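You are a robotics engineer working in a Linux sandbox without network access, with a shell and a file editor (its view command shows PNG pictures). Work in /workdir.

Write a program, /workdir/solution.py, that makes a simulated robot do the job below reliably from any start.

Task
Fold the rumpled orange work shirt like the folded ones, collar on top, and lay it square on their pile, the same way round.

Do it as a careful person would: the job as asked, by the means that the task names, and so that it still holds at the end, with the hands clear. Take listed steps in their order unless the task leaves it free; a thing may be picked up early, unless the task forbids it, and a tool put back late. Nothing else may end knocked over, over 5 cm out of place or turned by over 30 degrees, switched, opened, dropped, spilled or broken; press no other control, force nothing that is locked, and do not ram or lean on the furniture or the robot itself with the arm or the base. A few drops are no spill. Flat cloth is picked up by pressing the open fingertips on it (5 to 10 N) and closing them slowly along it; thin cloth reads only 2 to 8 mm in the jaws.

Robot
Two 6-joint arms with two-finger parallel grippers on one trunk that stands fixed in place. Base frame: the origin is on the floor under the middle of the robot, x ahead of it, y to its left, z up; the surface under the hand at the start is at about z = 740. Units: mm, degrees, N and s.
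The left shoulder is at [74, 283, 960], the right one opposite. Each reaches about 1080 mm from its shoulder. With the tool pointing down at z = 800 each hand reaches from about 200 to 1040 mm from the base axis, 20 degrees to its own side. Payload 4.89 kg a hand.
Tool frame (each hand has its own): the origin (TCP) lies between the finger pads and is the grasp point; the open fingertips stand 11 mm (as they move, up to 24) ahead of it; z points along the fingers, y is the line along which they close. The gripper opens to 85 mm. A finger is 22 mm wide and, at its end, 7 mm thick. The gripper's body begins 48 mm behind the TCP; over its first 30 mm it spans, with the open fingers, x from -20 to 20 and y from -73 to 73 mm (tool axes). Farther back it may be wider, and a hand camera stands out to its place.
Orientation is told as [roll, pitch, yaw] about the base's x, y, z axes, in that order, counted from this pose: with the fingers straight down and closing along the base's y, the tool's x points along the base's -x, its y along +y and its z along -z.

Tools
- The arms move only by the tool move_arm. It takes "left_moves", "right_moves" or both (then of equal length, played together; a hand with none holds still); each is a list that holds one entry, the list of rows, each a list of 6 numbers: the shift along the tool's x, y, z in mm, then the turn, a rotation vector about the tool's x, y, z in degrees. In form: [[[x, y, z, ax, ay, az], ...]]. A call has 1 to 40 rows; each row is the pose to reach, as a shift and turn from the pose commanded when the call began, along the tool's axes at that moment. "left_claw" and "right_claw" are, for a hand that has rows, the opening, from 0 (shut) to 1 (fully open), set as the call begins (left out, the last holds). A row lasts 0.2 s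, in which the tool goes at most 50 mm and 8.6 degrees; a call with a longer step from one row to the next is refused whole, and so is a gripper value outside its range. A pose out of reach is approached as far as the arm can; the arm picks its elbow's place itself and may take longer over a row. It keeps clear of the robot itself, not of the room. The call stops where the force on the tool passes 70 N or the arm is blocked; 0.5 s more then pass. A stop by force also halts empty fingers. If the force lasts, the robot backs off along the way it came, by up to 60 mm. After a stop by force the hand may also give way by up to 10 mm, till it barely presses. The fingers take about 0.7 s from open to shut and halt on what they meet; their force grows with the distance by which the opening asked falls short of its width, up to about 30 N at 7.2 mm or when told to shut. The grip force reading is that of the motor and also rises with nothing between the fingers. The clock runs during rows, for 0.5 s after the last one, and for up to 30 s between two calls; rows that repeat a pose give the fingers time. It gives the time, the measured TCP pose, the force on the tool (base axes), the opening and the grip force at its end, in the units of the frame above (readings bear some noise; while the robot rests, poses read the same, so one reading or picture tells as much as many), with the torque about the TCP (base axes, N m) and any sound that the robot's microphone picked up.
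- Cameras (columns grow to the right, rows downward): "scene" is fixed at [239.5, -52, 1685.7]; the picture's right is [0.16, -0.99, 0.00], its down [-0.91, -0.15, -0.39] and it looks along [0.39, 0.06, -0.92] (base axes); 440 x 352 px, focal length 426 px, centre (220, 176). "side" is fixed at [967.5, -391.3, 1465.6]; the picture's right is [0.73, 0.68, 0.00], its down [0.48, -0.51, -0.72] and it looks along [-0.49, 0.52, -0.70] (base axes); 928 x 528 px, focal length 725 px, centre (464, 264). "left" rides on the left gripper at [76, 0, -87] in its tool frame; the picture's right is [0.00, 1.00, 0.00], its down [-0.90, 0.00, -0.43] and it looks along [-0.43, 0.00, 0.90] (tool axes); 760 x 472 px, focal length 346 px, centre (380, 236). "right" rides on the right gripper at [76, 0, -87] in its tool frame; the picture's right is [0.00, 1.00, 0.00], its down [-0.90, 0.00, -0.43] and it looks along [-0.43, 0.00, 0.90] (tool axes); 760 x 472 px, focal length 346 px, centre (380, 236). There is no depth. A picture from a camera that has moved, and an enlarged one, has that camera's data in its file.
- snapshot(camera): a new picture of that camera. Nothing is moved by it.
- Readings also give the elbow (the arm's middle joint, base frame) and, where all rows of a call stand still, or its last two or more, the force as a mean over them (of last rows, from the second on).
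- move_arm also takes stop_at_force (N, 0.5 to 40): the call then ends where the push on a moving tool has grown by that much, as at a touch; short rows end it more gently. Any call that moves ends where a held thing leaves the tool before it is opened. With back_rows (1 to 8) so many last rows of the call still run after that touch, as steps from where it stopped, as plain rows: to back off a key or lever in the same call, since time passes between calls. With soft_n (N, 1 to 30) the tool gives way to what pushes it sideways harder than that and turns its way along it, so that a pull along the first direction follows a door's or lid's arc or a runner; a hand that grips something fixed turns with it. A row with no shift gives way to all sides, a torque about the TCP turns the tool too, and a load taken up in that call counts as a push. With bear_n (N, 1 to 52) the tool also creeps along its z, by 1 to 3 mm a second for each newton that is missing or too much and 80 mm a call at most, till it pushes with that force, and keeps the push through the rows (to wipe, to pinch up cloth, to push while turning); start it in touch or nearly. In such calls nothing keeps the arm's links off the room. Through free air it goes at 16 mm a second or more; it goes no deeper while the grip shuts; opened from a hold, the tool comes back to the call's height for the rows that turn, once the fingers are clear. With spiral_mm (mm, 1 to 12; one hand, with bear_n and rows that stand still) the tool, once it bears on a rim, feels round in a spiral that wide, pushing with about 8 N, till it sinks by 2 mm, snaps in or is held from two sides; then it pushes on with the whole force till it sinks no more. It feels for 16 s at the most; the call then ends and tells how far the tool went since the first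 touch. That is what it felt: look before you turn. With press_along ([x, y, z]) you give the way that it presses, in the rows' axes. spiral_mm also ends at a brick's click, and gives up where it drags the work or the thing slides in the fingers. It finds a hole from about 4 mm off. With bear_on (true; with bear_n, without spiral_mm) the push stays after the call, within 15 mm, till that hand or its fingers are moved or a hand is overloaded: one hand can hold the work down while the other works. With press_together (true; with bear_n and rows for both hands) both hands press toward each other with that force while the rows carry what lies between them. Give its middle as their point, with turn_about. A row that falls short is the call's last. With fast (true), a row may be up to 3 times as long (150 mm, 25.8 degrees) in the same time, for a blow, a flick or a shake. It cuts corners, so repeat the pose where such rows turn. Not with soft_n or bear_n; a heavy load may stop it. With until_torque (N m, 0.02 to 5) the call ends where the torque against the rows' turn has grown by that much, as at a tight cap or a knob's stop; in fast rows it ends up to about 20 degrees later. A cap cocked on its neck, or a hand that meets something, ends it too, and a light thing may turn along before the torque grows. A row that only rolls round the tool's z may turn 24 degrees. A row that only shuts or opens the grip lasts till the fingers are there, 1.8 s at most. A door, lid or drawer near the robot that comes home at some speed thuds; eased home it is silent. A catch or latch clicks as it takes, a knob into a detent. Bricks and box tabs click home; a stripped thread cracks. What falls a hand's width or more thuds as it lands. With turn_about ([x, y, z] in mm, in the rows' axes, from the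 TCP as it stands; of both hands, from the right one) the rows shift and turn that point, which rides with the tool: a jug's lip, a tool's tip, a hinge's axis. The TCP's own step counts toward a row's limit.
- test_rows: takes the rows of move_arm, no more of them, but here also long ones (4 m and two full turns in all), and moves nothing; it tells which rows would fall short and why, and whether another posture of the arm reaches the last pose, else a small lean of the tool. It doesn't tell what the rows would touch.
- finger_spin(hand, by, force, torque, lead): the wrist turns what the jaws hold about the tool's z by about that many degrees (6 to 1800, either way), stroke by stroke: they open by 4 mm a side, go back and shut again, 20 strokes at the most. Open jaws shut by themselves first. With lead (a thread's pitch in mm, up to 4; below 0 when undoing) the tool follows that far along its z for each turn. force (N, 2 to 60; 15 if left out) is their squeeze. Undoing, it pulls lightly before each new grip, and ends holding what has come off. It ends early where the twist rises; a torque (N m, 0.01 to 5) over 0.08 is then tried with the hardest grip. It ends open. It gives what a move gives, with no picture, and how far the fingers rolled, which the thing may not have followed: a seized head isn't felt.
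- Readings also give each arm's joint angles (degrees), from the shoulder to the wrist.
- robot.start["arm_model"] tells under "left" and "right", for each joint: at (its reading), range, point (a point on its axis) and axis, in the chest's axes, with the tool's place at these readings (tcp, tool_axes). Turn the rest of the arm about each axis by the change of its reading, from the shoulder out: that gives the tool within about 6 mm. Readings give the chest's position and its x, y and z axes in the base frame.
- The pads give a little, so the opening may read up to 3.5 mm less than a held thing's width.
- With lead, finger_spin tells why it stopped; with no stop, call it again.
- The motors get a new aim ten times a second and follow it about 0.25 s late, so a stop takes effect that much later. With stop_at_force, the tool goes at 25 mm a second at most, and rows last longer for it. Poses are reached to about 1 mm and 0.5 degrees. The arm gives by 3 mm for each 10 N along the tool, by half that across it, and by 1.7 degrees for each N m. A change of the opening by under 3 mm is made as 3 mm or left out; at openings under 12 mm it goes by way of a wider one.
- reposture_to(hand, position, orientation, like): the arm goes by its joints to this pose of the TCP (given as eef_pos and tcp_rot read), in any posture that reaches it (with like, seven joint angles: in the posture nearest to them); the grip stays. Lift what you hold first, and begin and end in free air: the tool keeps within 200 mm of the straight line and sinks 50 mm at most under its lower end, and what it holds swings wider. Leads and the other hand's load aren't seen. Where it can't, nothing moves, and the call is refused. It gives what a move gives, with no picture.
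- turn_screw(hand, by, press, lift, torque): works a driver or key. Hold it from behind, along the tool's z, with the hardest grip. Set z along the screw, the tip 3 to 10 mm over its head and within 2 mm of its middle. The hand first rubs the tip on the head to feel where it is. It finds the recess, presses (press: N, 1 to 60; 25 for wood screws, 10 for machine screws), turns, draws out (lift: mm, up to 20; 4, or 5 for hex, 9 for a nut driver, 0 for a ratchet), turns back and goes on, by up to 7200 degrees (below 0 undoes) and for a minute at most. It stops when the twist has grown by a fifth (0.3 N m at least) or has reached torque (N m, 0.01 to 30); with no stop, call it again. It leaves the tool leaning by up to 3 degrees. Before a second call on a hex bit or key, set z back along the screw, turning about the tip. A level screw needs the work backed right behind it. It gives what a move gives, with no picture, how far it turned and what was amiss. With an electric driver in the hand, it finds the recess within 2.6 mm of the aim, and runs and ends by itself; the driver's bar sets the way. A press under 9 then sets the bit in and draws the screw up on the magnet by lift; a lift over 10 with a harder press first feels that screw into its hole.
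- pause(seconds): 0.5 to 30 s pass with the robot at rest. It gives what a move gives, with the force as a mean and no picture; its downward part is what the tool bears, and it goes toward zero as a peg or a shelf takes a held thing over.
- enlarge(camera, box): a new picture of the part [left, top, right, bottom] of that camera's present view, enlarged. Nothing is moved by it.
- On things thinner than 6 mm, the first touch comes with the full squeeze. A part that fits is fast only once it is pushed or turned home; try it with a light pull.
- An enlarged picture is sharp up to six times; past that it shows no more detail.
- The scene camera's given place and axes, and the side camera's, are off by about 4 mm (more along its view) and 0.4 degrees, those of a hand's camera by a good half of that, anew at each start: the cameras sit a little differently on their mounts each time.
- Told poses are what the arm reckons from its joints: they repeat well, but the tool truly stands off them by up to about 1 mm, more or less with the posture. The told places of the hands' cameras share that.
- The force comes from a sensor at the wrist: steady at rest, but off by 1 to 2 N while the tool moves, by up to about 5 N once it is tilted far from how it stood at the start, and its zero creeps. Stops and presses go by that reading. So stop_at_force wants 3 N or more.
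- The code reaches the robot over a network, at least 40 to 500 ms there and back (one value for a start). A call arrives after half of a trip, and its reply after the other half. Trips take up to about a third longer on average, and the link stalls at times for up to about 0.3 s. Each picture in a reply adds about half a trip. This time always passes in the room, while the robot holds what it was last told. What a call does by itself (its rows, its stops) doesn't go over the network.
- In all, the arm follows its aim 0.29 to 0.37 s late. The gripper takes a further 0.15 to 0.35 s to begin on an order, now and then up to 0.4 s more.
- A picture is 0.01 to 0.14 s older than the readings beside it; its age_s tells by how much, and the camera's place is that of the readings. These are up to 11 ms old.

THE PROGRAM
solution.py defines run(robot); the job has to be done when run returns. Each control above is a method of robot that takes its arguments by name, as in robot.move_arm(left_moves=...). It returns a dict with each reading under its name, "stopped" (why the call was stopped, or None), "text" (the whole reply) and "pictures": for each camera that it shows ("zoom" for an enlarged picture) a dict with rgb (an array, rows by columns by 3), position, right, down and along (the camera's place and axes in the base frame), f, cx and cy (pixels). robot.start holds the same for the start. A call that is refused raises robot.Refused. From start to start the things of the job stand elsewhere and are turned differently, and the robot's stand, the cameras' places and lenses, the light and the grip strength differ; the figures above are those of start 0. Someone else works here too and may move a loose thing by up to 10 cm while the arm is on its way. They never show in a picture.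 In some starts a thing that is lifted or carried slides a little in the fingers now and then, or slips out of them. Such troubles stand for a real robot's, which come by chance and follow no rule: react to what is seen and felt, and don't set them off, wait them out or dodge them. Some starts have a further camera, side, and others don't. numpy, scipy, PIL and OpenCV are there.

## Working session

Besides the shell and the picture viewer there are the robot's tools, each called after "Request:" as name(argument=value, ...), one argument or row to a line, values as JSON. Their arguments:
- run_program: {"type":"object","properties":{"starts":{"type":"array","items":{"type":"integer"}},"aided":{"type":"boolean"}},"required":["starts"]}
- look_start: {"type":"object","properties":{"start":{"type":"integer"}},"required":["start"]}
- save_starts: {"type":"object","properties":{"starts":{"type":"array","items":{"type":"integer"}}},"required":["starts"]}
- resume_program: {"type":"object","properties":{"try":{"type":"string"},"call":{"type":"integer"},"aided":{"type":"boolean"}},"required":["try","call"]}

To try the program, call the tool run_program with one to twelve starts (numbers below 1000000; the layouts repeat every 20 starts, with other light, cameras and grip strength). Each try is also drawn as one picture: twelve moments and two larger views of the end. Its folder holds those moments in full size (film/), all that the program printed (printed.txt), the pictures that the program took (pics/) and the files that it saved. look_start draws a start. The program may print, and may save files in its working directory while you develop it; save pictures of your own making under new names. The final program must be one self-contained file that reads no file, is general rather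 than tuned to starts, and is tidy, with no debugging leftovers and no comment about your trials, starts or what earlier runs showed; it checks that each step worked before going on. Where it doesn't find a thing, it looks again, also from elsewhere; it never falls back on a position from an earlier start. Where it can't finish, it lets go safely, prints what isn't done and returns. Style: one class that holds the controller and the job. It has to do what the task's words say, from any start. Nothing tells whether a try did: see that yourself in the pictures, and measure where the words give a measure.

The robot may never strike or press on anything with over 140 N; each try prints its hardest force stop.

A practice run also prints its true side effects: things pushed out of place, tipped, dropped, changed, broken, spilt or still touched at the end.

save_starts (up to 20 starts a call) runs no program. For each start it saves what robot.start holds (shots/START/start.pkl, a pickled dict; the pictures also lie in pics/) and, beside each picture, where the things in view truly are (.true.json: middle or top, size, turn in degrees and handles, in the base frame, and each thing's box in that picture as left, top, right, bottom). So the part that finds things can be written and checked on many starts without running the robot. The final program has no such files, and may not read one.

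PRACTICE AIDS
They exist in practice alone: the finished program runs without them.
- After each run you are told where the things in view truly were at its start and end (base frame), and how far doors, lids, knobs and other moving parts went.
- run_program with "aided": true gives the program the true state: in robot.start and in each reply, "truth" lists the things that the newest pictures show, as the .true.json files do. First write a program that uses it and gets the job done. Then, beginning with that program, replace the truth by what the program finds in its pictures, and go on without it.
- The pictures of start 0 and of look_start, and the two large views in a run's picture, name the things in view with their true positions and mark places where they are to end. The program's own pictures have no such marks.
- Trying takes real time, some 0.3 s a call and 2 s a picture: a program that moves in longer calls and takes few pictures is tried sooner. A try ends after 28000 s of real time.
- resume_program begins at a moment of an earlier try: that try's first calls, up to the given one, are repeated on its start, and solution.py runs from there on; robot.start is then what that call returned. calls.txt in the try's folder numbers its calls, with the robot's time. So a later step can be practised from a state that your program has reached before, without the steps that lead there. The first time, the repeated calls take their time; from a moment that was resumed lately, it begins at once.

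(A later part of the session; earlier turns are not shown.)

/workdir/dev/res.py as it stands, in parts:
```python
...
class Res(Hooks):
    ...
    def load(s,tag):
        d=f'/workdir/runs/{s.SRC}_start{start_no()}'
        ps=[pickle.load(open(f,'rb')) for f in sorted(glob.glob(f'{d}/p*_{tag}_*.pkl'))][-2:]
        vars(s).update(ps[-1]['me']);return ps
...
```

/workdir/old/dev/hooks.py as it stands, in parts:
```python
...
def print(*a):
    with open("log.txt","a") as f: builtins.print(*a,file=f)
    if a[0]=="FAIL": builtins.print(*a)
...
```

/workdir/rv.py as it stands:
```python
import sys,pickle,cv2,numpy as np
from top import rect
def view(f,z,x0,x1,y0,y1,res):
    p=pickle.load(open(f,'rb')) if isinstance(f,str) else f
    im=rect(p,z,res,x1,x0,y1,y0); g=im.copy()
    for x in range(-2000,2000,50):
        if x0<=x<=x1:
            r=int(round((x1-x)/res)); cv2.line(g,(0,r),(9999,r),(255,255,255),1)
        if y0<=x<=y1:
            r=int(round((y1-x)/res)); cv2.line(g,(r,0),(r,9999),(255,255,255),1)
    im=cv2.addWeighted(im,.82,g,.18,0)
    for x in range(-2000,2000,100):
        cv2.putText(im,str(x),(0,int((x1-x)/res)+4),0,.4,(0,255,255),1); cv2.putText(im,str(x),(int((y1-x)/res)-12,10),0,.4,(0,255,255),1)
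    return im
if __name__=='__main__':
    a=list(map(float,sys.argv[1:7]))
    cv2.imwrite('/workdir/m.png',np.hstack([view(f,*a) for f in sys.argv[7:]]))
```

```bash
cd /workdir && sed -n 360,720p main.py
```

```text
                best = (scores.max(), centre + shift @ frame(angle), float(angle))
        return best

    def shirt_mask(self, plan):
        """The largest orange thing beside the pile, with its stripes."""
        local = np.abs((GRID - self.pile) @ frame(self.pile_angle).T)
        orange = plan["orange"] & ~((local[..., 0] < 215) & (local[..., 1] < 160))
        whole = grow(grow(orange, 32), -32) | orange
        _, labels, stats, _ = cv2.connectedComponentsWithStats(whole.astype(np.uint8))
        if not whole.any():
            raise RuntimeError("the shirt is not in view")
        return labels == 1 + stats[1:, cv2.CC_STAT_AREA].argmax()

    def can_pinch(self, hand, spot, yaw):
        state = self.touch_state(hand, 2, spot, yaw)
        return spot[0] > self.table_edge and self.stretch(hand, state[:3], state[4:])[0] < LONGEST_STRETCH + 15

    def find_hem(self, plan):
        """The hem's corners by the hand that is to take them, the way it faces, and whether the stripes are up."""
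        shirt = self.shirt_mask(plan)
        orange = shirt & plan["orange"]
        vertices = outline(shirt, 8)
        best, best_score = None, 0.75
        for left, right in vertices[np.argwhere(np.abs(cdist(vertices, vertices) - HEM_WIDTH + 20) < 60)]:
            facing = bearing((left - right) @ frame(90).T)
            out, side = frame(facing)
            line = np.linspace(right + 20 * side, left - 20 * side, 40)
            flanks = np.linspace(20, 120, 10)[:, None] * out
            inside = np.r_[line - 30 * out, left - 25 * side - flanks, right + 25 * side - flanks]
            outside = np.r_[line + 35 * out, left + 25 * side - flanks, right - 25 * side - flanks]
            score = read(orange, inside).mean() - read(shirt | ~plan["seen"], outside).mean()
            score -= abs(np.linalg.norm(left - right) - HEM_WIDTH) / 600
            face_up = max(read(shirt & ~orange, line - depth * out).mean() for depth in range(300, 400, 10)) > 0.4
            corners = dict(zip(HANDS, (right, left) if face_up else (left, right)))
            uncrossed = corners["left"][1] > corners["right"][1] - 170
            if score > best_score and uncrossed and all(self.can_pinch(h, corners[h], facing) for h in HANDS):
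                best, best_score = (corners, facing, face_up), score
        return best

    def find_corner(self, plan, corner, facing, side):
        """From close by: a hem corner (side 1 is left of the way the hem faces), and the way it faces there."""
        points = GRID[self.shirt_mask(plan) & plan["orange"]]
        for _ in range(2):
            axes = frame(facing) * [[1], [side]]
            local = (points - corner) @ axes.T
            local = local[np.abs(local).max(axis=1) < 110]
            if len(local) < 200:
                raise RuntimeError("a hem corner is no longer where it was")
            tip = local[local.sum(axis=1).argmax()]
            places = tip[1] - np.arange(10, 70, 4)
            slope, offset = fit_line(places, extent(local[:, ::-1], places)[1])
            seam = np.median(extent(local, tip[0] - np.arange(8, 30, 4))[1])
            corner = corner + np.array([slope * seam + offset, seam]) @ axes
            facing -= side * np.degrees(np.arctan(slope))
            if np.isnan(corner).any() or tip.max() > 100 or not read(plan["seen"], corner + np.array([8, 8]) @ axes):
                raise RuntimeError("a hem corner is no longer where it was")
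        return corner, facing

    def find_loose_grips(self, plan):
        """On a shirt whose hem doesn't show: two spots wide apart at its right end, else just one."""
        spots = outline(grow(self.shirt_mask(plan) & (GRID[..., 0] > self.table_edge + 15), -22), 1)
        grips, best_score = {"left": (spots[spots[:, 1].argmax()], -90)}, -np.inf
        usable = {hand: [spot for spot in spots if self.can_pinch(hand, spot, -60)] for hand in HANDS}
        for left in usable["left"]:
            for right in usable["right"]:
                turn = bearing(left - right) - 90
                score = 0.55 * (left[0] - right[0]) - left[1] - right[1]
                if score > best_score and 230 < np.linalg.norm(left - right) < 470 and -105 < turn < 20:
                    grips, best_score = {"left": (left, turn), "right": (right, turn)}, score
        return grips

    @staticmethod
    def body_axis(mask, first, last):
        """The middle of the hem, the way to the collar (from the sides between first and last) and the mask there."""
        points, angle = GRID[mask], -90
        for _ in range(3):
            local = points @ frame(angle).T
            hem = np.percentile(local[:, 0], 1) - 6
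            places = hem + np.linspace(first, last, 30)
            slope, offset = fit_line(places, extent(local, places).mean(axis=0))
            origin = np.array([hem, slope * hem + offset]) @ frame(angle)
            angle += np.degrees(np.arctan(slope))
        return origin, angle, (points - origin) @ frame(angle).T

    @staticmethod
    def find_collar(local):
        """How far aside the collar lies, and by how much its outline differs from a smooth one."""
        places, across = np.arange(-200, 201, CELL), np.arange(-112, 113, CELL)
        top = np.nan_to_num(extent(local[:, ::-1], places)[1])
        smooth = np.interp(across, FOLDED[1:-1, 1], FOLDED[1:-1, 0])
        fits = []
        for aside in np.arange(-80, 81, CELL):
            gap = np.interp(across + aside, places, top) - smooth
            fits.append((np.std(gap - np.polyval(np.polyfit(across, gap, 1), across)), aside))
        return min(fits)[::-1]

    def find_side_fold(self, plan):
        """The spots at hem and shoulder on the far side fold; None unless the shirt is spread out face up."""
        shirt = self.shirt_mask(plan)
        origin, angle, local = self.body_axis(shirt, 70, 300)
        aside, misfit = self.find_collar(local)
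        places = np.array([129, 124 + aside])
        (hem, _), (_, shoulder) = extent(local[:, ::-1], places)
        stripe_area = grow(shirt & ~plan["orange"], -8).sum() * CELL ** 2
        width = np.ptp(extent(local, [100, 200, 300]), axis=0).min()
        if abs(angle + 90) < 20 and width > 390 and shoulder - hem > 570 and misfit < 6 and stripe_area > 10000:
            return origin + np.c_[[hem + 19, shoulder - 20], places] @ frame(angle)
        return None

    def find_half_fold(self, plan):
        """The middle of the half fold (just below the stripes), the way to the collar and the strip's width there."""
        shirt = self.shirt_mask(plan)
        origin, angle, local = self.body_axis(shirt, 60, 600)
        stripes = (GRID[grow(shirt & plan["seen"] & ~plan["orange"], -8)] - origin) @ frame(angle).T
        places = np.arange(-90, 91, 10)
        _, lower = fit_line(places, extent(stripes[stripes[:, 0] > 200, ::-1], places)[0] - 8)
        sides = extent(local, lower - np.array([10, 20, 30])).mean(axis=1)
        widest = np.ptp(extent(local, np.arange(40, 600, 20)), axis=0).max()
        if not (np.ptp(sides) > 215 and widest < 320 and abs(self.find_collar(local)[0]) < 40):
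            raise RuntimeError("the sides did not fold under evenly")
        return origin + np.array([lower - 10, sides.mean()]) @ frame(angle), angle, np.ptp(sides)

    # ---- The job

    def survey(self):
        """Finds the table's edge and the pile, picks the place to work at, and gives a plan of the table."""
        pictures = [self.robot.start["pictures"][hand] for hand in HANDS]
        for left, right in (((740, 60), (420, -400)), ((520, 300), (750, -450)), ((850, 350), (600, -150))):
            self.travel({"left": self.view_state("left", left, 0, 560),
                         "right": self.view_state("right", right, 0, 600)}, claw=0.5)
            pictures += [self.photo(hand) for hand in HANDS]
            if self.table_edge is None:
                self.find_table_edge(self.plan(pictures[-1], TABLE))
            plan = self.merge([self.plan(picture, PILE_TOP) for picture in pictures])
            score, self.pile, self.pile_angle = self.match_folded(plan, (640, -200), range(-180, 180, 6), 500, 8)
            if score > 0.62 and self.locate_pile(0):
                pile_side = (self.pile + FOLDED @ frame(self.pile_angle))[:, 1].max()
                self.spread_x, self.collar_y = np.clip(self.table_edge + 290, 590, 690), max(pile_side + 10, -165)
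                return self.plan(pictures[-2], TABLE + 2)
        raise RuntimeError("the pile was not found")

    def locate_pile(self, yaw):
        """Measures the pile from straight above; tells whether it was seen clearly."""
        for distance in (520, 600):
            self.travel({"right": self.view_state("right", self.pile, yaw, distance)})
            plan = self.look("right", PILE_TOP - 4)
            _, centre, angle = self.match_folded(plan, self.pile, self.pile_angle + np.arange(-40, 41, 4), 160, 8)
            score, self.pile, self.pile_angle = self.match_folded(plan, centre, angle + np.arange(-4, 4.1, 0.5), 20, 2)
            if score > 0.72:
                return True
        return False

    def spread(self, plan):
        """Lays the shirt out, by its hem once that shows, till it lies flat and face up; gives the side fold."""
        for _ in range(7):
            fold = self.find_side_fold(plan)
            if fold is not None:
                return fold
            hem = self.find_hem(plan)
            if hem:
                self.spread_by_hem(*hem)
            else:
                grips = self.find_loose_grips(plan)
                self.travel({hand: self.touch_state(hand, 180, *grip) for hand, grip in grips.items()})
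                self.pinch(grips, claw=0.55, least=2.7, height=6)
                self.travel(self.shifted(0, 30, 300))
                self.lay_out(self.tauten(2.5, 450) if len(grips) == 2 else 130)
            plan = self.overview(self.spread_x, self.collar_y + 355, TABLE + 4)
        raise RuntimeError("the shirt would not spread out")

    def spread_by_hem(self, corners, facing, face_up):
        turn = bearing((corners["left"] - corners["right"]) @ frame(90).T)
        self.travel({hand: self.view_state(hand, corners[hand], turn, 170) for hand in HANDS})
        grips = {}
        for hand in HANDS:
            side = -SIDE[hand] if face_up else SIDE[hand]
            corner, facing_there = self.find_corner(self.look(hand, TABLE + 2), corners[hand], facing, side)
            grips[hand] = (corner - np.array([16, 25 * side]) @ frame(facing_there), turn + facing_there - facing)
        self.pinch(grips, claw=0.58, least=2.7)
        twist = 0 if face_up else 50
        lifted = self.shifted(*-60 * heading(facing), 150)
        self.travel(self.shifted(*-10 * heading(facing), 50),
                    {hand: np.r_[lifted[hand][:3], turn - twist * SIDE[hand], 0, 0] for hand in HANDS}, speed=200)
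        self.lay_out(self.tauten(2.5, 470), twist)

    def lay_out(self, half, twist=0):
        """Hangs up what the hands hold, half to each side of their middle, and trails it out toward the left."""
        def bar(y, height, left_lean, right_lean, turn=-90, raised=12):
            x = self.spread_x + 0.5 * min(turn + 90, 60) - max(220 - half, 0) * np.clip(y / 650, 0, 1)
            left, right = np.array([x, y]) + np.outer([half, -half], heading(turn + 90))
            outward = heading(bearing(left - ARM_BASE["left"][:2]))
            return {"left": np.r_[left, TABLE + height + raised, turn - twist, left_lean * outward],
                    "right": np.r_[right[0], min(right[1], 555), TABLE + height, turn + twist, 0, right_lean]}

        collar = self.collar_y
        front = max(collar + 90, -10 - 1.5 * (690 - self.spread_x))
        turn = bearing((self.state("left") - self.state("right"))[:2] @ frame(90).T)
        self.travel(bar(100, 400, 10, 10, (turn - 30) / 2), bar(150, 480, 25, 25, -30))
        if half > 195:
            self.carry([(1.6, bar(front + 350, 740, 60, 55, -85)), (0.8, bar(front + 370, 735, 70, 55))])
            self.check_grips()
            keys = [(0.8, bar(front, 720, 75, 55)), (0.2, bar(front, 725, 75, 55)),
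                    (0.2, bar(front + 50, 690, 72, 55)), (0.2, bar(front + 80, 597, 66, 55)),
                    (0.2, bar(front + 100, 502, 60, 55)), (0.4, bar(front + 220, 330, 48, 50))]
        else:
            keys = [(2.4, bar(collar + 60, 740, 60, 25, -70)), (1.0, bar(collar + 70, 600, 50, 25, -80)),
                    (1.4, bar(collar + 300, 330, 25, 42))]
        self.carry(keys + [(1.4, bar(collar + 600, 60, 25, 42, raised=0)),
                           (0.6, bar(collar + 680, 18, 20, 40, raised=-6))])
        self.rest(HANDS, claw=0.3)
        self.travel(self.shifted(0, 5, 60), {"left": [self.spread_x + 100, collar + 660, 1050, -90, 20, 0],
                                             "right": [self.spread_x - 150, collar + 330, 920, -45, 0, 30]})

    def fold_sides(self, hem, shoulder):
        """Tucks both sides under and gives a plan of the strip."""
        def line(out, height, half, taper=0):
            return {hand: np.r_[far + out, middle + SIDE[hand] * half, TABLE + height + SIDE[hand] * taper, -90, 0, 0]
                    for hand in HANDS}

        far, middle = max(self.table_edge + 400, 720), self.collar_y + 385
        yaw = bearing(shoulder - hem)
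        self.pinch({"left": (hem, yaw), "right": (shoulder, yaw)}, claw=0.62, least=2.7)
        self.carry([(0.4, self.shifted(-15, 0, 70)), (1.6, line(90, 490, np.linalg.norm(shoulder - hem) / 2))])
        half = self.tauten(3.5, 650)
        self.carry([(0.4, line(65, 467, half)), (0.8, line(-55, 367, half)), (1.4, line(-290, 182, half, 8)),
                    (0.6, line(-385, 170, half, 11)), (0.2, line(-380, 165, half, 11)), (1.4, line(-180, 52, half)),
                    (1.2, line(-30, 35, half)), (0.2, line(-5, 24, half)), (0.4, line(0, 14, half - 12))])
        self.rest(HANDS, claw=0.3)
        self.travel(self.shifted(25, 0, 5), self.shifted(30, 0, 70))
        return self.overview(far - 130, middle - 15, TABLE + 10)

    def stack(self, centre, angle, width):
        """Lifts the strip at its half fold and swings both halves out over the pile."""
        def fold(place, z, turn, lean=0, twist=1.0):
            along, across = frame(turn)
            cramped = np.clip((360 - place[0]) / 100, 0, 1)
            states = {}
            for hand in HANDS:
                spot = place + (held[hand] + 4 * SIDE[hand]) * across
                yaw = turn + SIDE[hand] * (TWIST[hand] * twist - 90)
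                outward = heading(bearing(spot - ARM_BASE[hand][:2]))
                tilt = lean * outward if lean and hand == "left" else -SIDE[hand] * SPLAY[hand] * across
                states[hand] = np.r_[spot, z, yaw, tilt - 34 * cramped * along]
            return states

        def over(along, height, lean=0, twist=1.0):
            return fold(self.pile + along * heading(self.pile_angle), PILE_TOP + height, self.pile_angle, lean, twist)

        if not self.locate_pile(-90):
            raise RuntimeError("the pile was not found again")
        spots = {hand: centre + SIDE[hand] * (width / 2 - INSET[hand]) * heading(angle + 90) for hand in HANDS}
        grips = {hand: (spots[hand], max(angle - 90 * SIDE[hand], -172), SPLAY[hand]) for hand in HANDS}
        above = {hand: self.touch_state(hand, 100, *grips[hand]) for hand in HANDS}
        self.travel({"left": above["left"] + [0, 60, 160, 30, 0, 0],
                     "right": above["right"] + [0, -200, 160, -30, 0, 0]}, above)
        self.pinch(grips, claw=0.72, least=4.2, height=5)
        held = {hand: (self.state(hand)[:2] - centre) @ heading(angle + 90) for hand in HANDS}
        self.carry([(0.6, fold(centre, 870, angle)), (1.4, fold(centre - [40, 0], 1170, angle)),
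                    (1.2, fold((centre + self.pile) / 2 + [-20, 100], 1200, -30)), (1.6, over(-130, 410))])
        self.follow_pile()
        front = 50
        while front > -90 and np.linalg.norm((over(front, 0)["left"][:3] - ARM_BASE["left"])[:2]) > 1083:
            front -= 2
        lean = np.linalg.norm(self.within_reach("left", [over(front, 380, 15)["left"]])[0, 4:])
        swing = [over(front + along, height, lean) for along, height in SWING]
        self.travel(swing[0], speed=120)
        self.rest(HANDS, rows=6)
        self.check_grips()
        self.carry([(ROW, states) for states in swing[1:]]
                   + [(ROW, over(front - 82, 62, 0.9 * lean, 0.8)), (0.8, over(-153, 28, lean / 2, 0))])
        self.rest(HANDS, claw=0.25)
        back = {hand: self.state(hand) - np.r_[70 * self.pose(hand)[1][:, 2], 0, 0, 0] for hand in HANDS}
        self.travel(back, {"left": [480, 50, 1000, -70, 0, 0], "right": back["right"] + [100, 0, 150, -30, 0, 0]},
                    {"left": [520, 250, 1000, -45, 0, 0],
                     "right": self.view_state("right", self.pile, self.pile_angle, 560)})

    def follow_pile(self):
        """Looks past the hanging strip at the pile's far part, in case it has been moved meanwhile."""
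        plan = self.look("right", PILE_TOP - 4)
        in_view = (GRID - self.state("right")[:2]) @ heading(self.pile_angle) > 130
        plan = {layer: plan[layer] & in_view for layer in ("seen", "orange")}
        _, centre, angle = self.match_folded(plan, self.pile, self.pile_angle + np.arange(-20, 21, 2), 120, 4)
        if np.linalg.norm(centre - self.pile) > 2500:
            self.pile, self.pile_angle = centre, angle

    def inspect(self):
        """What is amiss with the shirt on the pile, or None."""
        self.look("right", PILE_TOP + 12)
        return None

    def put_down(self):
        """Lays whatever still hangs in the hands on the table, and lets go."""
        if any(self.state(hand)[2] > TABLE + 50 for hand in self.holding()):
            try:
                self.travel(self.shifted(0, 0, max(1100 - self.state("left")[2], 0)))
                self.lay_out(130)
                return
            except (RuntimeError, self.robot.Refused):
                if self.holding():
                    self.travel(self.shifted(0, 0, PILE_TOP + 100 - min(self.state(hand)[2] for hand in HANDS)))
        self.rest(HANDS, claw=0.5)
        self.travel(self.shifted(0, 0, max(900 - min(self.state(hand)[2] for hand in HANDS), 0)))

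    def work(self):
        """Does the job, beginning anew after a mishap; gives what is left undone, or None."""
        plan = self.survey()
        for _ in range(5):
            try:
                strip = self.fold_sides(*self.spread(plan))
                self.stack(*self.find_half_fold(strip))
                return self.inspect()
            except (RuntimeError, self.robot.Refused) as mishap:
                print(f"Laying the shirt down to look again: {mishap}")
            self.put_down()
            plan = self.overview(self.spread_x, self.collar_y + 355, TABLE + 4)
        return "the shirt lies on the table, not folded"


def run(robot):
    try:
        undone = ShirtFolder(robot).work()
    except (RuntimeError, robot.Refused) as mishap:
        undone = f"the shirt is not folded on the pile: {mishap}"
    print(f"Not done: {undone}" if undone else "The shirt lies folded on the pile.")
```

```bash
cd /workdir && cat mk.sh mk.py; echo ------; cat dev/hooks.py; echo ------; cat dev/g5.py; echo -----; cat lg.py; echo -----; cat ms.py; echo -----; cat all.py; echo ----; cat dry.py; ls dev; ls runs | tail -30
```

```text
#!/bin/bash
cd /workdir; python3 mk.py $1; date
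# builds solution.py from main.py, dev hooks and dev/<name>.py, whose "#SUB old ==> new" lines patch main.py
import sys
s=open('/workdir/main.py').read()
if sys.argv[1]!='final':
    g=open(f'/workdir/dev/{sys.argv[1]}.py').read()
    for l in g.split('\n'):
        if l.startswith('#SUB '):
            a,b=l[5:].split(' ==> ');assert s.count(a)==1,(s.count(a),a);s=s.replace(a,b)
    open('/workdir/variant.py','w').write(s+'\nimport os\ndef start_no(): return int(os.environ.get("N",0))\nlog=lambda *a:0\n'+g.split('#HOOKS')[0])
    s+=open('/workdir/dev/hooks.py').read()+g
else: open('/workdir/variant.py','w').write(s)
compile(s,'s','exec');open('/workdir/solution.py','w').write(s)
------


import os,time,pickle,builtins
def log(*a):
    with open("log.txt","a") as f: builtins.print(*a,file=f)
def start_no(): return int(os.getcwd().split('start')[-1]) if 'start' in os.getcwd() else 0
Base=ShirtFolder
class Hooks(Base):
    n=0;tag='survey'
    def note(s,tag):
        l=s.reading
        log(f"[{tag}] t={l['time_s']}",*(f"| {s.state(h)[:3].round().astype(int).tolist()} o={l[h+'_opening']} g={l[h+'_finger_force']:.0f}".replace(', ',',') for h in HANDS))
    def photo(s,hand):
        p=super().photo(hand);s.n+=1
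        pickle.dump(dict(p,me={k:v for k,v in vars(s).items() if k not in('robot','reading')},states={h:s.state(h) for h in HANDS}),open(f"p{s.n:02d}_{s.tag}_{hand}.pkl",'wb'));return p
    def locate_pile(s,yaw):
        s.tag='pile';r=super().locate_pile(yaw);log('   pile',r,s.pile.round(),s.pile_angle,s.table_edge);return r
    def spread_by_hem(s,*a): s.tag='hem';log('   hem',*a);return super().spread_by_hem(*a)
    def overview(s,x,y,z): s.tag='flat' if z<747 else 'strip';return super().overview(x,y,z)
    def follow_pile(s):
        s.tag='over';s.pull0=s.pull();s.note('over');p=s.pile;super().follow_pile()
        if p is not s.pile: log('  ! pile moved',s.pile-p)
    def inspect(s): s.tag='end';return super().inspect()
    def pull(s):
        w=(s.state('left')-s.state('right'))[:2];return round(np.array(s.reading['right_wrist_force'])[:2]@w/np.linalg.norm(w),1)
    def find_loose_grips(s,p): r=super().find_loose_grips(p);log('  ! loose',[(g[0].tolist(),round(g[1])) for g in r.values()]);return r
    def find_half_fold(s,p): r=super().find_half_fold(p);log('   w',round(r[2]));return r
    def rest(s,hands,rows=1,claw=None,**o):
        if claw and o: s.note('thin')
        elif claw and claw<.2: s.note('weak')
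        super().rest(hands,rows,claw,**o)
        if rows==6: log('  ! pull',s.pull0,s.pull(),'lean',s.state('left')[4:].round())
    def pinch(s,*a,**k): super().pinch(*a,**k);s.note('pinch')
    def tauten(s,*a): r=super().tauten(*a);log('   half',round(r));return r
ShirtFolder=Hooks
------

#SUB claw=0.72, least=4.2 ==> claw=V, least=5.5
#SUB claw=claw + 0.06 * attempt ==> claw=min(claw + 0.06 * attempt, 1)
#SUB over(-153, 28, ==> over(-151 + 40 * (V - 0.72), 28,
#SUB swing = [over(front + along, height, lean) ==> swing = [over(front + along, height - 40 * (V - 0.72) * (height > 200), lean)
V=[0.82,0.95][start_no()//20%2]
#HOOKS
class X(Hooks):
    def put_down(s): raise RuntimeError('stop')
    def follow_pile(s): super().follow_pile();s.photo('left')
ShirtFolder=X
-----
import glob,sys,os,re
N=sys.argv[1] if len(sys.argv)>1 else sorted(os.listdir('runs'))[-1][:3]
for d in sorted(glob.glob(f'runs/{N}_*'),key=lambda d:int(d.split('start')[1])):
    o=[]
    for l in (open(d+'/log.txt') if os.path.exists(d+'/log.txt') else []):
        m=re.match(r'\[(pinch|thin|over)\]',l)
        if m: o.append(m[1].replace('pinch','p')+':'+','.join(a+'/'+b for a,b in re.findall(r'o=(\S+) g=(\S+)',l)))
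        if l.startswith(("   w ","   half",'FAIL','  TEXT','  !')): o.append(l.strip()[:70])
    print(d.split('start')[1],*o)
-----
# measures strips and end outlines: python3 ms.py run
import cv2,numpy as np,glob,sys,os,pickle
import main as S
L=pickle.load(open('lay.pkl','rb'))
N=sys.argv[1] if len(sys.argv)>1 and sys.argv[1]!='-' else sorted(os.listdir('runs'))[-1][:3]
F=S.ShirtFolder.__new__(S.ShirtFolder);F.table_edge=None
f=lambda a:' '.join('%4.0f'%v for v in a)
for d in sorted(glob.glob(f'runs/{N}_*'),key=lambda d:int(d.split('start')[1])):
    n=int(d.split('start')[1]);F.pile,F.pile_angle=np.array(L[n%20]['c'])[:2],L[n%20]['a']
    ld=lambda t,h:pickle.load(open(sorted(glob.glob(f'{d}/*_{t}_{h}.pkl'))[-1],'rb'))
    o=f'{n:4d}'
    try:
        pl=F.merge([F.plan(ld('strip',h),750) for h in S.HANDS]);m=F.shirt_mask(pl);og,a,loc=F.body_axis(m,60,600)
        top=loc[:,0].max();c=F.find_collar(loc)[0];e=S.extent(loc,[40,150,top-385,top-170,top-60])
        o+=f' len {top:.0f} w {f(np.ptp(e,axis=0))} collar {c:3.0f}'
        pl=F.plan(ld('end','right'),795);loc=(S.GRID[pl['orange']]-F.pile)@S.frame(F.pile_angle).T;loc=loc[(abs(loc)<230).all(1)]
        e=S.extent(loc,[-112,-20,40,90,125])
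        o+=f' | L {f(e[1])} R {f(-e[0])} | max {loc[:,1].max():.0f} {-loc[:,1].min():.0f} far {loc[:,0].max():.0f}'
    except IndexError: pass
    print(o)
-----
# one row per start: flat, strip, end (pile frame)
import cv2,numpy as np,glob,sys,os,pickle
from rv import view
from top import rect
from pv import inframe
L=pickle.load(open('lay.pkl','rb'))
N=sys.argv[1] if len(sys.argv)>1 and sys.argv[1]!='-' else sorted(os.listdir('runs'))[-1][:3]
tags=sys.argv[2].split(',') if len(sys.argv)>2 else ['flat','strip','end'];cols=int(sys.argv[3]) if len(sys.argv)>3 else 2
Hh=int(sys.argv[4]) if len(sys.argv)>4 else 300
F=np.array([(-178,-139),(145,-139),(160,-85),(174,-72),(156,-35),(156,35),(174,72),(160,85),(145,139),(-178,139)],float)
ims=[]
for d in sorted(glob.glob(f'runs/{N}_*'),key=lambda d:int(d.split('start')[1])):
    n=int(d.split('start')[1]);row=[]
    ld=lambda t,h:pickle.load(open(sorted(glob.glob(f'{d}/*_{t}_{h}.pkl'))[-1],'rb'))
    for t in tags:
        try:
            if t=='end':
                res=480/Hh;im=rect(inframe(ld(t,'right'),L[n%20]['c'],L[n%20]['a']),795,res,240,-240,210,-210)
                cv2.polylines(im,[(([210,240]-F[:,::-1])/res).astype('i4')],True,(255,255,0),1)
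            else:
                l,r=ld(t,'left'),ld(t,'right');x=l['position'][0]+l['along'][0]*600;res=740/Hh;a=370 if t=='flat' else 190;z=742 if t=='flat' else 750;cut=l['position'][1]-310
                im=np.hstack([rect(l,z,res,x+a,x-a,cut+390,cut),rect(r,z,res,x+a,x-a,cut,cut-(400 if t=='flat' else 380))])
                if t=='strip': im=np.rot90(im).copy();im=cv2.resize(im,(int(im.shape[1]*Hh/im.shape[0]),Hh))
        except IndexError: im=np.zeros((Hh,100,3),'u1')
        row.append(cv2.resize(im,(im.shape[1],Hh)))
    im=np.hstack(row);cv2.putText(im,str(n),(4,22),0,.7,(255,255,255),2);ims.append(im)
w=max(i.shape[1] for i in ims);ims=[np.pad(i,((0,2),(0,w+4-i.shape[1]),(0,0))) for i in ims]
while len(ims)%cols: ims.append(ims[0]*0)
cv2.imwrite('m.png',np.vstack([np.hstack(ims[i:i+cols]) for i in range(0,len(ims),cols)]))
----
# kinematic dry run with a fake robot: python3 dry.py layouts [scenario]
import pickle,json,numpy as np,sys,os,traceback
from scipy.spatial.transform import Rotation as Rot
import variant as S
src=open('/workdir/old/dev/hooks.py').read();G=dict(np=np,SIDE=S.SIDE,ARM_BASE=S.ARM_BASE);exec(src[src.index('SG='):src.index('class Hooks')],G)
R0=np.diag([-1.,1,-1]);L=pickle.load(open('/workdir/lay.pkl','rb'));XE=list(G['XE'].values());W={}
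class Fake:
    class Refused(Exception): pass
    def __init__(s,n,slip=None):
        s.start=pickle.load(open(f'/workdir/shots/{n}/start.pkl','rb'));s.n=n;s.slip=slip
        s.hem=[np.array(t['own_corners'])[:2,:2] for c in s.start['pictures'] for t in json.load(open(f'/workdir/shots/{n}/pics/000_{c}.true.json'))['things'] if t['name'][0]=='o'][0]
        s.r=dict(s.start,stopped=None);s.cnt={}
    def move_arm(s,**a):
        s.r=dict(s.r,stopped=None);P={};n=len(a.get('left_moves',a.get('right_moves'))[0])
        st=[f for f in traceback.extract_stack() if f.filename.endswith('variant.py') and f.name not in('work','run','send','play','carry','travel','rest')]
        tag='>'.join(f.name for f in st);s.cnt[tag]=s.cnt.get(tag,0)+1
        for h in S.HANDS:
            M=np.array(a.get(h+'_moves',[[[0]*6]*n])[0],float);d=np.diff(np.r_[[[0]*6],M],axis=0);k=3 if a.get('fast') else 1
            Q=Rot.from_rotvec(np.r_[[[0]*3],M[:,3:]],degrees=True)
            if np.linalg.norm(d[:,:3],axis=1).max()>50*k or np.degrees((Q[:-1].inv()*Q[1:]).magnitude()).max()>8.6*k: print('REFUSED',s.n,tag,h)
            R=Rot.from_euler('xyz',s.r[h+'_tcp_rot'],degrees=True).as_matrix()@R0
            P[h]=[(s.r[h+'_eef_pos']+R@M[i,:3],R@Q[i+1].as_matrix()) for i in range(n)]
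            if s.slip and s.slip[:2]==(tag,s.cnt[tag]): P[h]=P[h][:max(1,int(n*s.slip[2]))];s.r['stopped']='slip'
            s.r[h+'_eef_pos']=P[h][-1][0];s.r[h+'_tcp_rot']=Rot.from_matrix(P[h][-1][1]@R0).as_euler('xyz',degrees=True)
            if h+'_claw' in a: s.r[h+'_opening']=max(5,85*a[h+'_claw']);s.r[h+'_finger_force']=30
        if a.get('fast'):
            w=W.setdefault(tag+':%d'%st[-1].lineno,{})
            for i,(p,q) in enumerate(zip(P['left'],P['right'])):
                G['Q6'].update(left=0,right=0);c=G['clear'](p,q)
                for k,v in dict(clear=c[:3],D=-max(c[3:5]),q5=c[5],low=c[6],own=c[7],q6=-int(max(G['Q6'].values()))).items(): w[k]=min(w.get(k,(v,s.n,i)),(v,s.n,i))
        return s.r
class X(S.ShirtFolder):
    script=[]
    def photo(s,*a): pass
    plan=merge=follow_pile=inspect=photo
    def clearance(s,p):
        c=super().clearance(p) if os.environ.get("C") else 100
        if c<20: print("  own clearance",s.robot.n,round(c))
        return c
    def find_table_edge(s,p): s.table_edge=XE[s.robot.n]-8
    def match_folded(s,*a): return 1,L[s.robot.n]['c'],L[s.robot.n]['a']
    def find_side_fold(s,p):
        s.now=s.todo.pop(0) if s.todo else 'flat'
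        if s.now=='flat': x=s.spread_x+150;s.half=305;return np.array([[x,s.collar_y+680],[x,s.collar_y+90]])
    def find_hem(s,p):
        s.half=220;x,y=s.spread_x,s.collar_y;A=np.array
        if s.now=='hem': l,r=s.robot.hem;return dict(left=l,right=r),S.bearing(l-r)-90,False
        if s.now=='down': return dict(left=A([x+235,y+90]),right=A([x-235,y+90])),-90,False
        if s.now=='up': return dict(right=A([x+235,y+90]),left=A([x-235,y+90])),-90,True
        if s.now=='again': return dict(left=A([x+235,y+695]),right=A([x-235,min(y+695,560)])),90,True
    def find_loose_grips(s,p):
        half,turn,s.half=s.now;c=np.array([s.spread_x,s.collar_y+150])
        return {h:(c+S.SIDE[h]*half*S.heading(turn+90),turn) for h in S.HANDS}
    def find_corner(s,p,c,f,side): return c,f+(12 if s.now=='hem' else 0)*side
    def find_half_fold(s,p): return np.array([max(s.table_edge+400,720)-112,s.collar_y+390]),-90,257
    def tauten(s,*a): return s.half
S.print=lambda *a:None
for n in eval(sys.argv[1]):
    x=X(Fake(n,eval(sys.argv[3]) if len(sys.argv)>3 else None));x.todo=eval(sys.argv[2]) if len(sys.argv)>2 else ['hem'];r=x.work()
    if r: print(n,r)
lim=dict(clear=(45,),D=-808,q5=25,low=55,own=30,q6=-171)
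for k,w in W.items():
    b={q:v for q,v in w.items() if v[0]<lim[q]}
    if b: print(k,b)
arm.py
e1.py
e10.py
e2.py
e3.py
e4.py
e5.py
e6.py
e7.py
e8.py
e9.py
f1.py
f2.py
g0.py
g1.py
g2.py
g3.py
g4.py
g5.py
hooks.py
job.py
kin.py
lib.py
res.py
see.py
025_start267
025_start268
025_start272
025_start287
025_start288
025_start292
026_start300
026_start302
026_start303
026_start305
026_start309
026_start310
026_start311
026_start314
026_start315
026_start316
026_start318
026_start319
027_start300
027_start303
027_start315
027_start319
027_start320
027_start323
027_start324
027_start328
027_start335
027_start339
027_start344
027_start348
```

```bash
cd /workdir && cat dev/g3.py dev/g4.py; python3 ms.py 025; python3 all.py 025 end 4 400
```

```text
class X(Res):
    def carry(s,keys,claw=None):
        if len(keys)==3 and keys[0][0]==1.8:
            for i,k in enumerate(keys):
                super().carry([k]);s.rest(HANDS,4);s.zoom(f'c{i}',(s.state('left')+s.state('right'))[:3]/2-[0,0,190])
        else: super().carry(keys,claw)
    def work(s):
        ps=s.load('strip');plan=s.merge([s.plan(p,TABLE+10) for p in ps])
        s.stack(*s.find_half_fold(plan));s.inspect();s.zoom('end',np.r_[s.pile,790])
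ShirtFolder=X

V=[(64,68,50,35,17,16),(78,78,50,35,20,19),(64,68,28,15,17,16)][start_no()//20%3]
INSET=dict(zip(HANDS,V[:2]));TWIST=dict(zip(HANDS,V[2:]));SPLAY=dict(zip(HANDS,V[4:]))
#HOOKS
class X(Hooks):
    def put_down(s): raise RuntimeError('stop')
ShirtFolder=X
 224 len 674 w  254  248  246  244  244 collar   0 | L  133  132  132  134  134 R  138  133  132  134  136 | max 135 139 far 214
 244 len 662 w  260  250  250  242  246 collar   8 | L  127  123  124  130  126 R  138  139  144  148  152 | max 130 152 far 178
 247 len 675 w  254  250  252  246  246 collar   0 | L  134  133  136  142  143 R  128  135  140  150  133 | max 143 152 far 181
 248 len 671 w  254  252  250  242  234 collar   0 | L  139  147  146  153  150 R  131  141  151  153  150 | max 154 155 far 187
 252 len 660 w  260  258  258  246  242 collar   2 | L  132  133  140  141  139 R  132  134  138  141  140 | max 154 141 far 191
 264 len 663 w  252  252  246  242  244 collar  -2 | L  137  134  136  136  136 R  125  127  132  136  138 | max 138 142 far 186
 267 len 681 w  256  248  246  244  244 collar   0 | L  134  131  133  134  133 R  132  131  133  134  133 | max 135 134 far 178
 268 len 660 w  258  256  252  254  254 collar  -6 | L  139  137  137  137  136 R  127  133  138  144  142 | max 140 145 far 184
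 272 len 648 w  250  250  246  244  246 collar   0 | L  134  133  132  135  133 R  128  129  130  132  131 | max 137 133 far 183
 287 len 658 w  242  246  248  246  246 collar  -2 | L  136  145  151  155  151 R  129  129  132  132  131 | max 156 133 far 182
 288 len 684 w  258  252  252  248  244 collar   0 | L  137  141  143  149  154 R  129  131  134  135  132 | max 155 137 far 186
 292 len 668 w  256  256  254  252  256 collar   6 | L  137  134  134  136  137 R  132  135  138  145  142 | max 138 145 far 175
```

View /workdir/m.png

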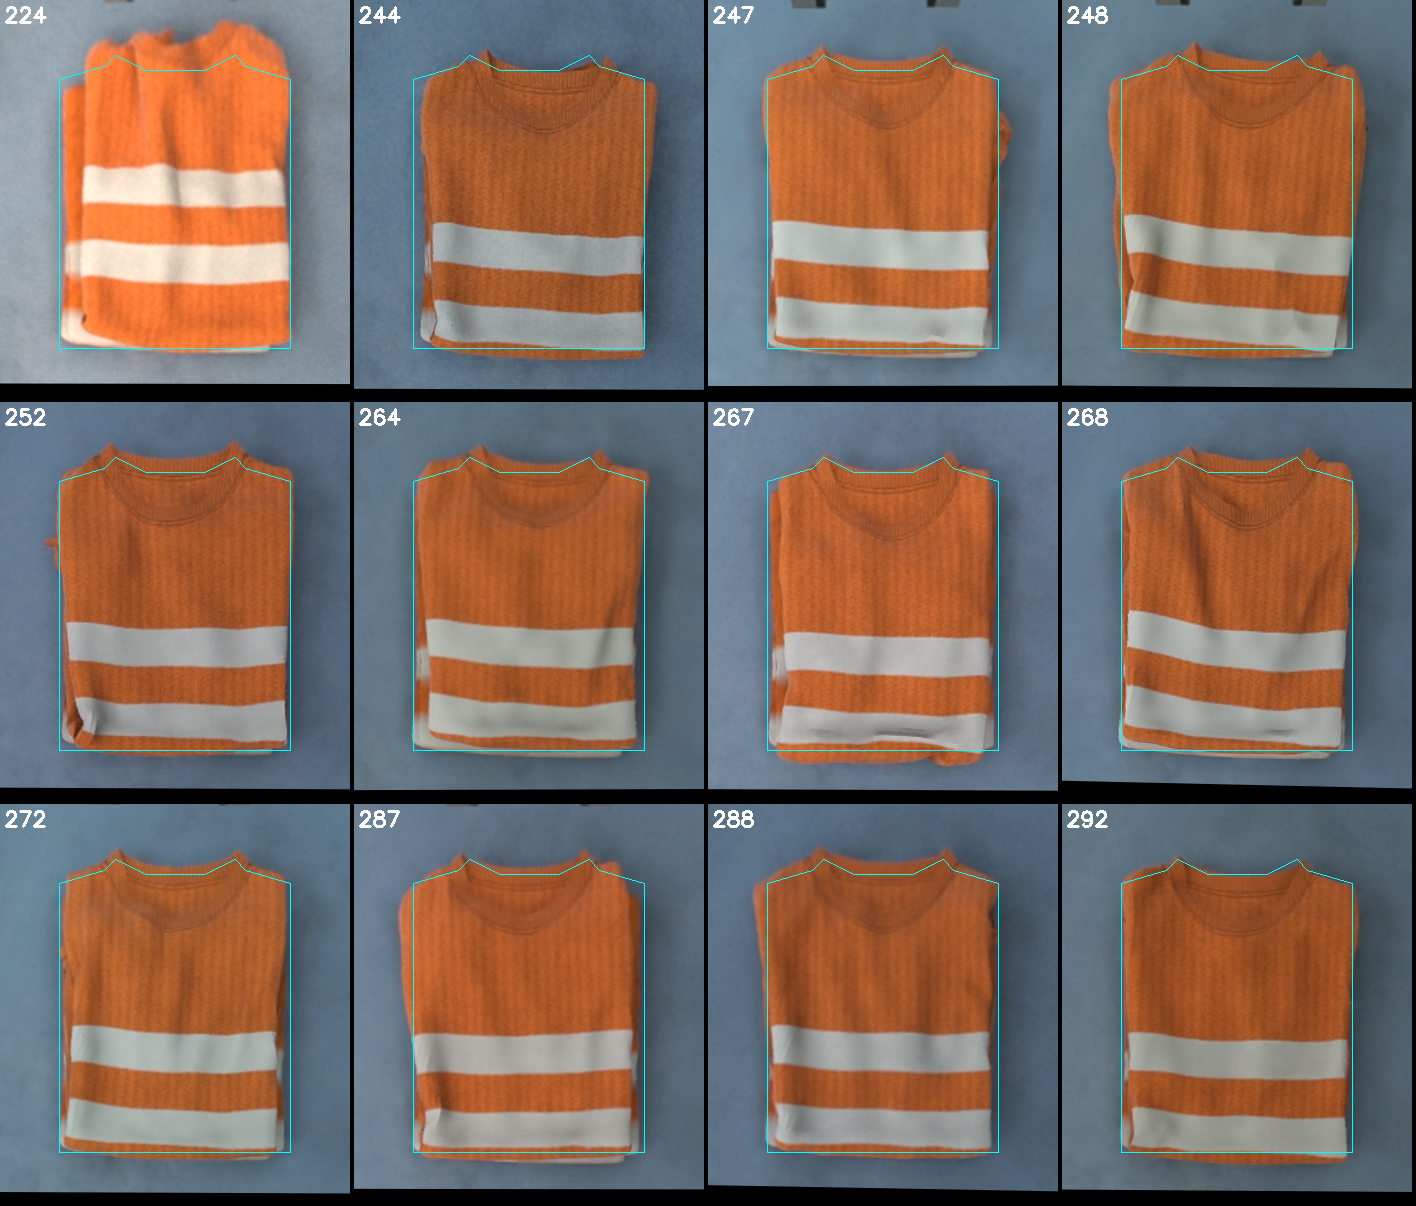

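```bash
cd /workdir && python3 ms.py 026; python3 lg.py 026; python3 all.py 026 end 4 400; python3 -c "
import pickle
L=pickle.load(open('lay.pkl','rb'))
for n in range(20): print(n,[round(v) for v in L[n]['c']],round(L[n]['a']),end=' | ')"
```

```text
 300 len 671 w  252  254  252  256  258 collar   0 | L  132  132  133  135  133 R  130  139  139  145  151 | max 135 153 far 191
 302 len 672 w  258  256  258  260  264 collar   2 | L  133  141  146  148  151 R  131  141  142  143  138 | max 152 144 far 176
 303 len 654 w  238  244  248  254  260 collar   4 | L  133  130  132  133  132 R  132  137  141  144  147 | max 134 147 far 184
 305 len 658 w  240  252  258  254  260 collar   0 | L  103  131  136  146  146 R  131  138  146  152  150 | max 147 154 far 192
 309 len 673 w  256  252  250  252  256 collar   0 | L  131  130  136  140  143 R  133  134  142  146  149 | max 144 149 far 181
 310 len 667 w  250  252  254  254  258 collar   0 | L  134  130  131  133  132 R  129  135  140  144  146 | max 136 146 far 179
 311 len 678 w  256  254  256  256  254 collar   4 | L  129  136  144  154  155 R  138  142  148  151  143 | max 156 153 far 182
 314 len 658 w  248  250  250  254  252 collar   2 | L  127  128  131  128  129 R  136  150  156  159  157 | max 131 160 far 183
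 315 len 660 w  242  244  248  256  264 collar  -4 | L  136  134  135  137  136 R  127  143  154  162  168 | max 138 168 far 190
 316 len 664 w  256  256  254  258  264 collar   4 | L  135  139  149  157  159 R  134  140  143  147  137 | max 161 150 far 182
 318 len 658 w  260  256  252  252  256 collar   4 | L  140  144  149  143  138 R  129  135  145  150  144 | max 152 150 far 184
 319 len 661 w  248  250  252  254  262 collar  -6 | L  135  133  134  138  136 R  130  130  133  137  135 | max 138 138 far 196
300 p:3.4/14,3.0/42 half 219 p:4.6/42,4.2/42 half 315 w 252 p:4.9/42,6.8/16 over:4.6/41,6.8/14 ! pull 4.0 5.8 lean [ 40. -58.]
302 p:3.2/17,3.2/34 half 218 p:6.8/20,4.5/42 half 314 w 257 thin:4.0/42,4.5/42 p:6.5/22,4.5/42 over:6.0/20,4.5/42 ! pull 2.8 5.4 lean [ 40. -44.]
303 p:3.5/13,3.2/34 half 218 p:6.1/14,3.5/22 half 309 w 248 p:6.4/18,6.4/27 over:5.2/34,6.1/25 ! pull 4.3 6.5 lean [ 43. -56.]
305 p:3.1/34,3.9/34 half 214 p:4.5/34,3.6/34 half 313 w 256 p:5.3/23,6.4/15 over:4.8/21,6.4/14 ! pull 0.4 1.9 lean [ 14. -28.]
309 p:3.1/39,3.1/38 half 216 p:6.7/17,3.9/38 half 311 w 249 p:6.7/22,6.4/23 over:5.9/19,5.9/21 ! pull 2.7 4.5 lean [ 13. -38.]
310 p:3.6/32,3.6/25 half 213 p:5.2/32,3.6/32 half 312 w 254 thin:3.6/23,6.0/25 p:7.2/16,6.0/25 over:6.4/14,6.0/25 ! pull 3.1 3.1 lean [ 35. -62.]
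311 p:3.7/26,3.1/24 half 217 p:3.1/37,4.0/37 half 318 w 256 p:6.8/18,5.3/37 over:5.9/17,5.3/37 ! pull 3.5 5.0 lean [ 16. -18.]
314 p:3.3/32,3.3/32 half 219 p:5.7/20,3.6/32 half 311 w 250 p:6.3/20,8.1/14 over:6.0/19,7.2/12 ! pull 5.2 5.6 lean [ 13. -21.]
315 p:3.7/24,3.7/39 half 210 p:6.5/15,3.7/38 half 307 w 248 p:4.7/40,6.5/22 over:4.3/39,5.9/20 ! pull 5.0 9.3 lean [ 32. -55.]
316 p:4.0/38,3.6/39 half 215 p:6.9/17,3.6/39 half 309 w 255 p:6.9/16,6.9/14 over:6.3/15,6.3/13 ! pull 5.1 4.7 lean [ 38. -60.]
318 p:3.9/26,3.6/26 half 217 p:3.6/26,3.9/26 half 312 w 253 thin:6.3/20,3.9/26 p:6.3/20,8.1/24 over:6.0/19,7.2/22 ! pull 2.4 2.6 lean [  9. -13.]
319 p:3.9/30,3.9/30 half 211 p:6.2/16,3.9/30 half 309 w 252 p:4.7/30,6.6/15 over:4.3/30,6.2/14 ! pull 4.2 7.0 lean [ 38. -60.]
0 [710, -471] -7 | 1 [700, -436] -2 | 2 [750, -348] -14 | 3 [774, -449] -8 | 4 [737, -434] 7 | 5 [491, -420] -7 | 6 [628, -426] 2 | 7 [702, -536] 12 | 8 [656, -427] 15 | 9 [417, -513] -2 | 10 [751, -522] 5 | 11 [673, -249] 6 | 12 [629, -480] 16 | 13 [650, -423] -2 | 14 [575, -339] 6 | 15 [622, -498] 5 | 16 [645, -483] -9 | 17 [723, -419] 7 | 18 [565, -294] 10 | 19 [693, -502] -11 | 
```

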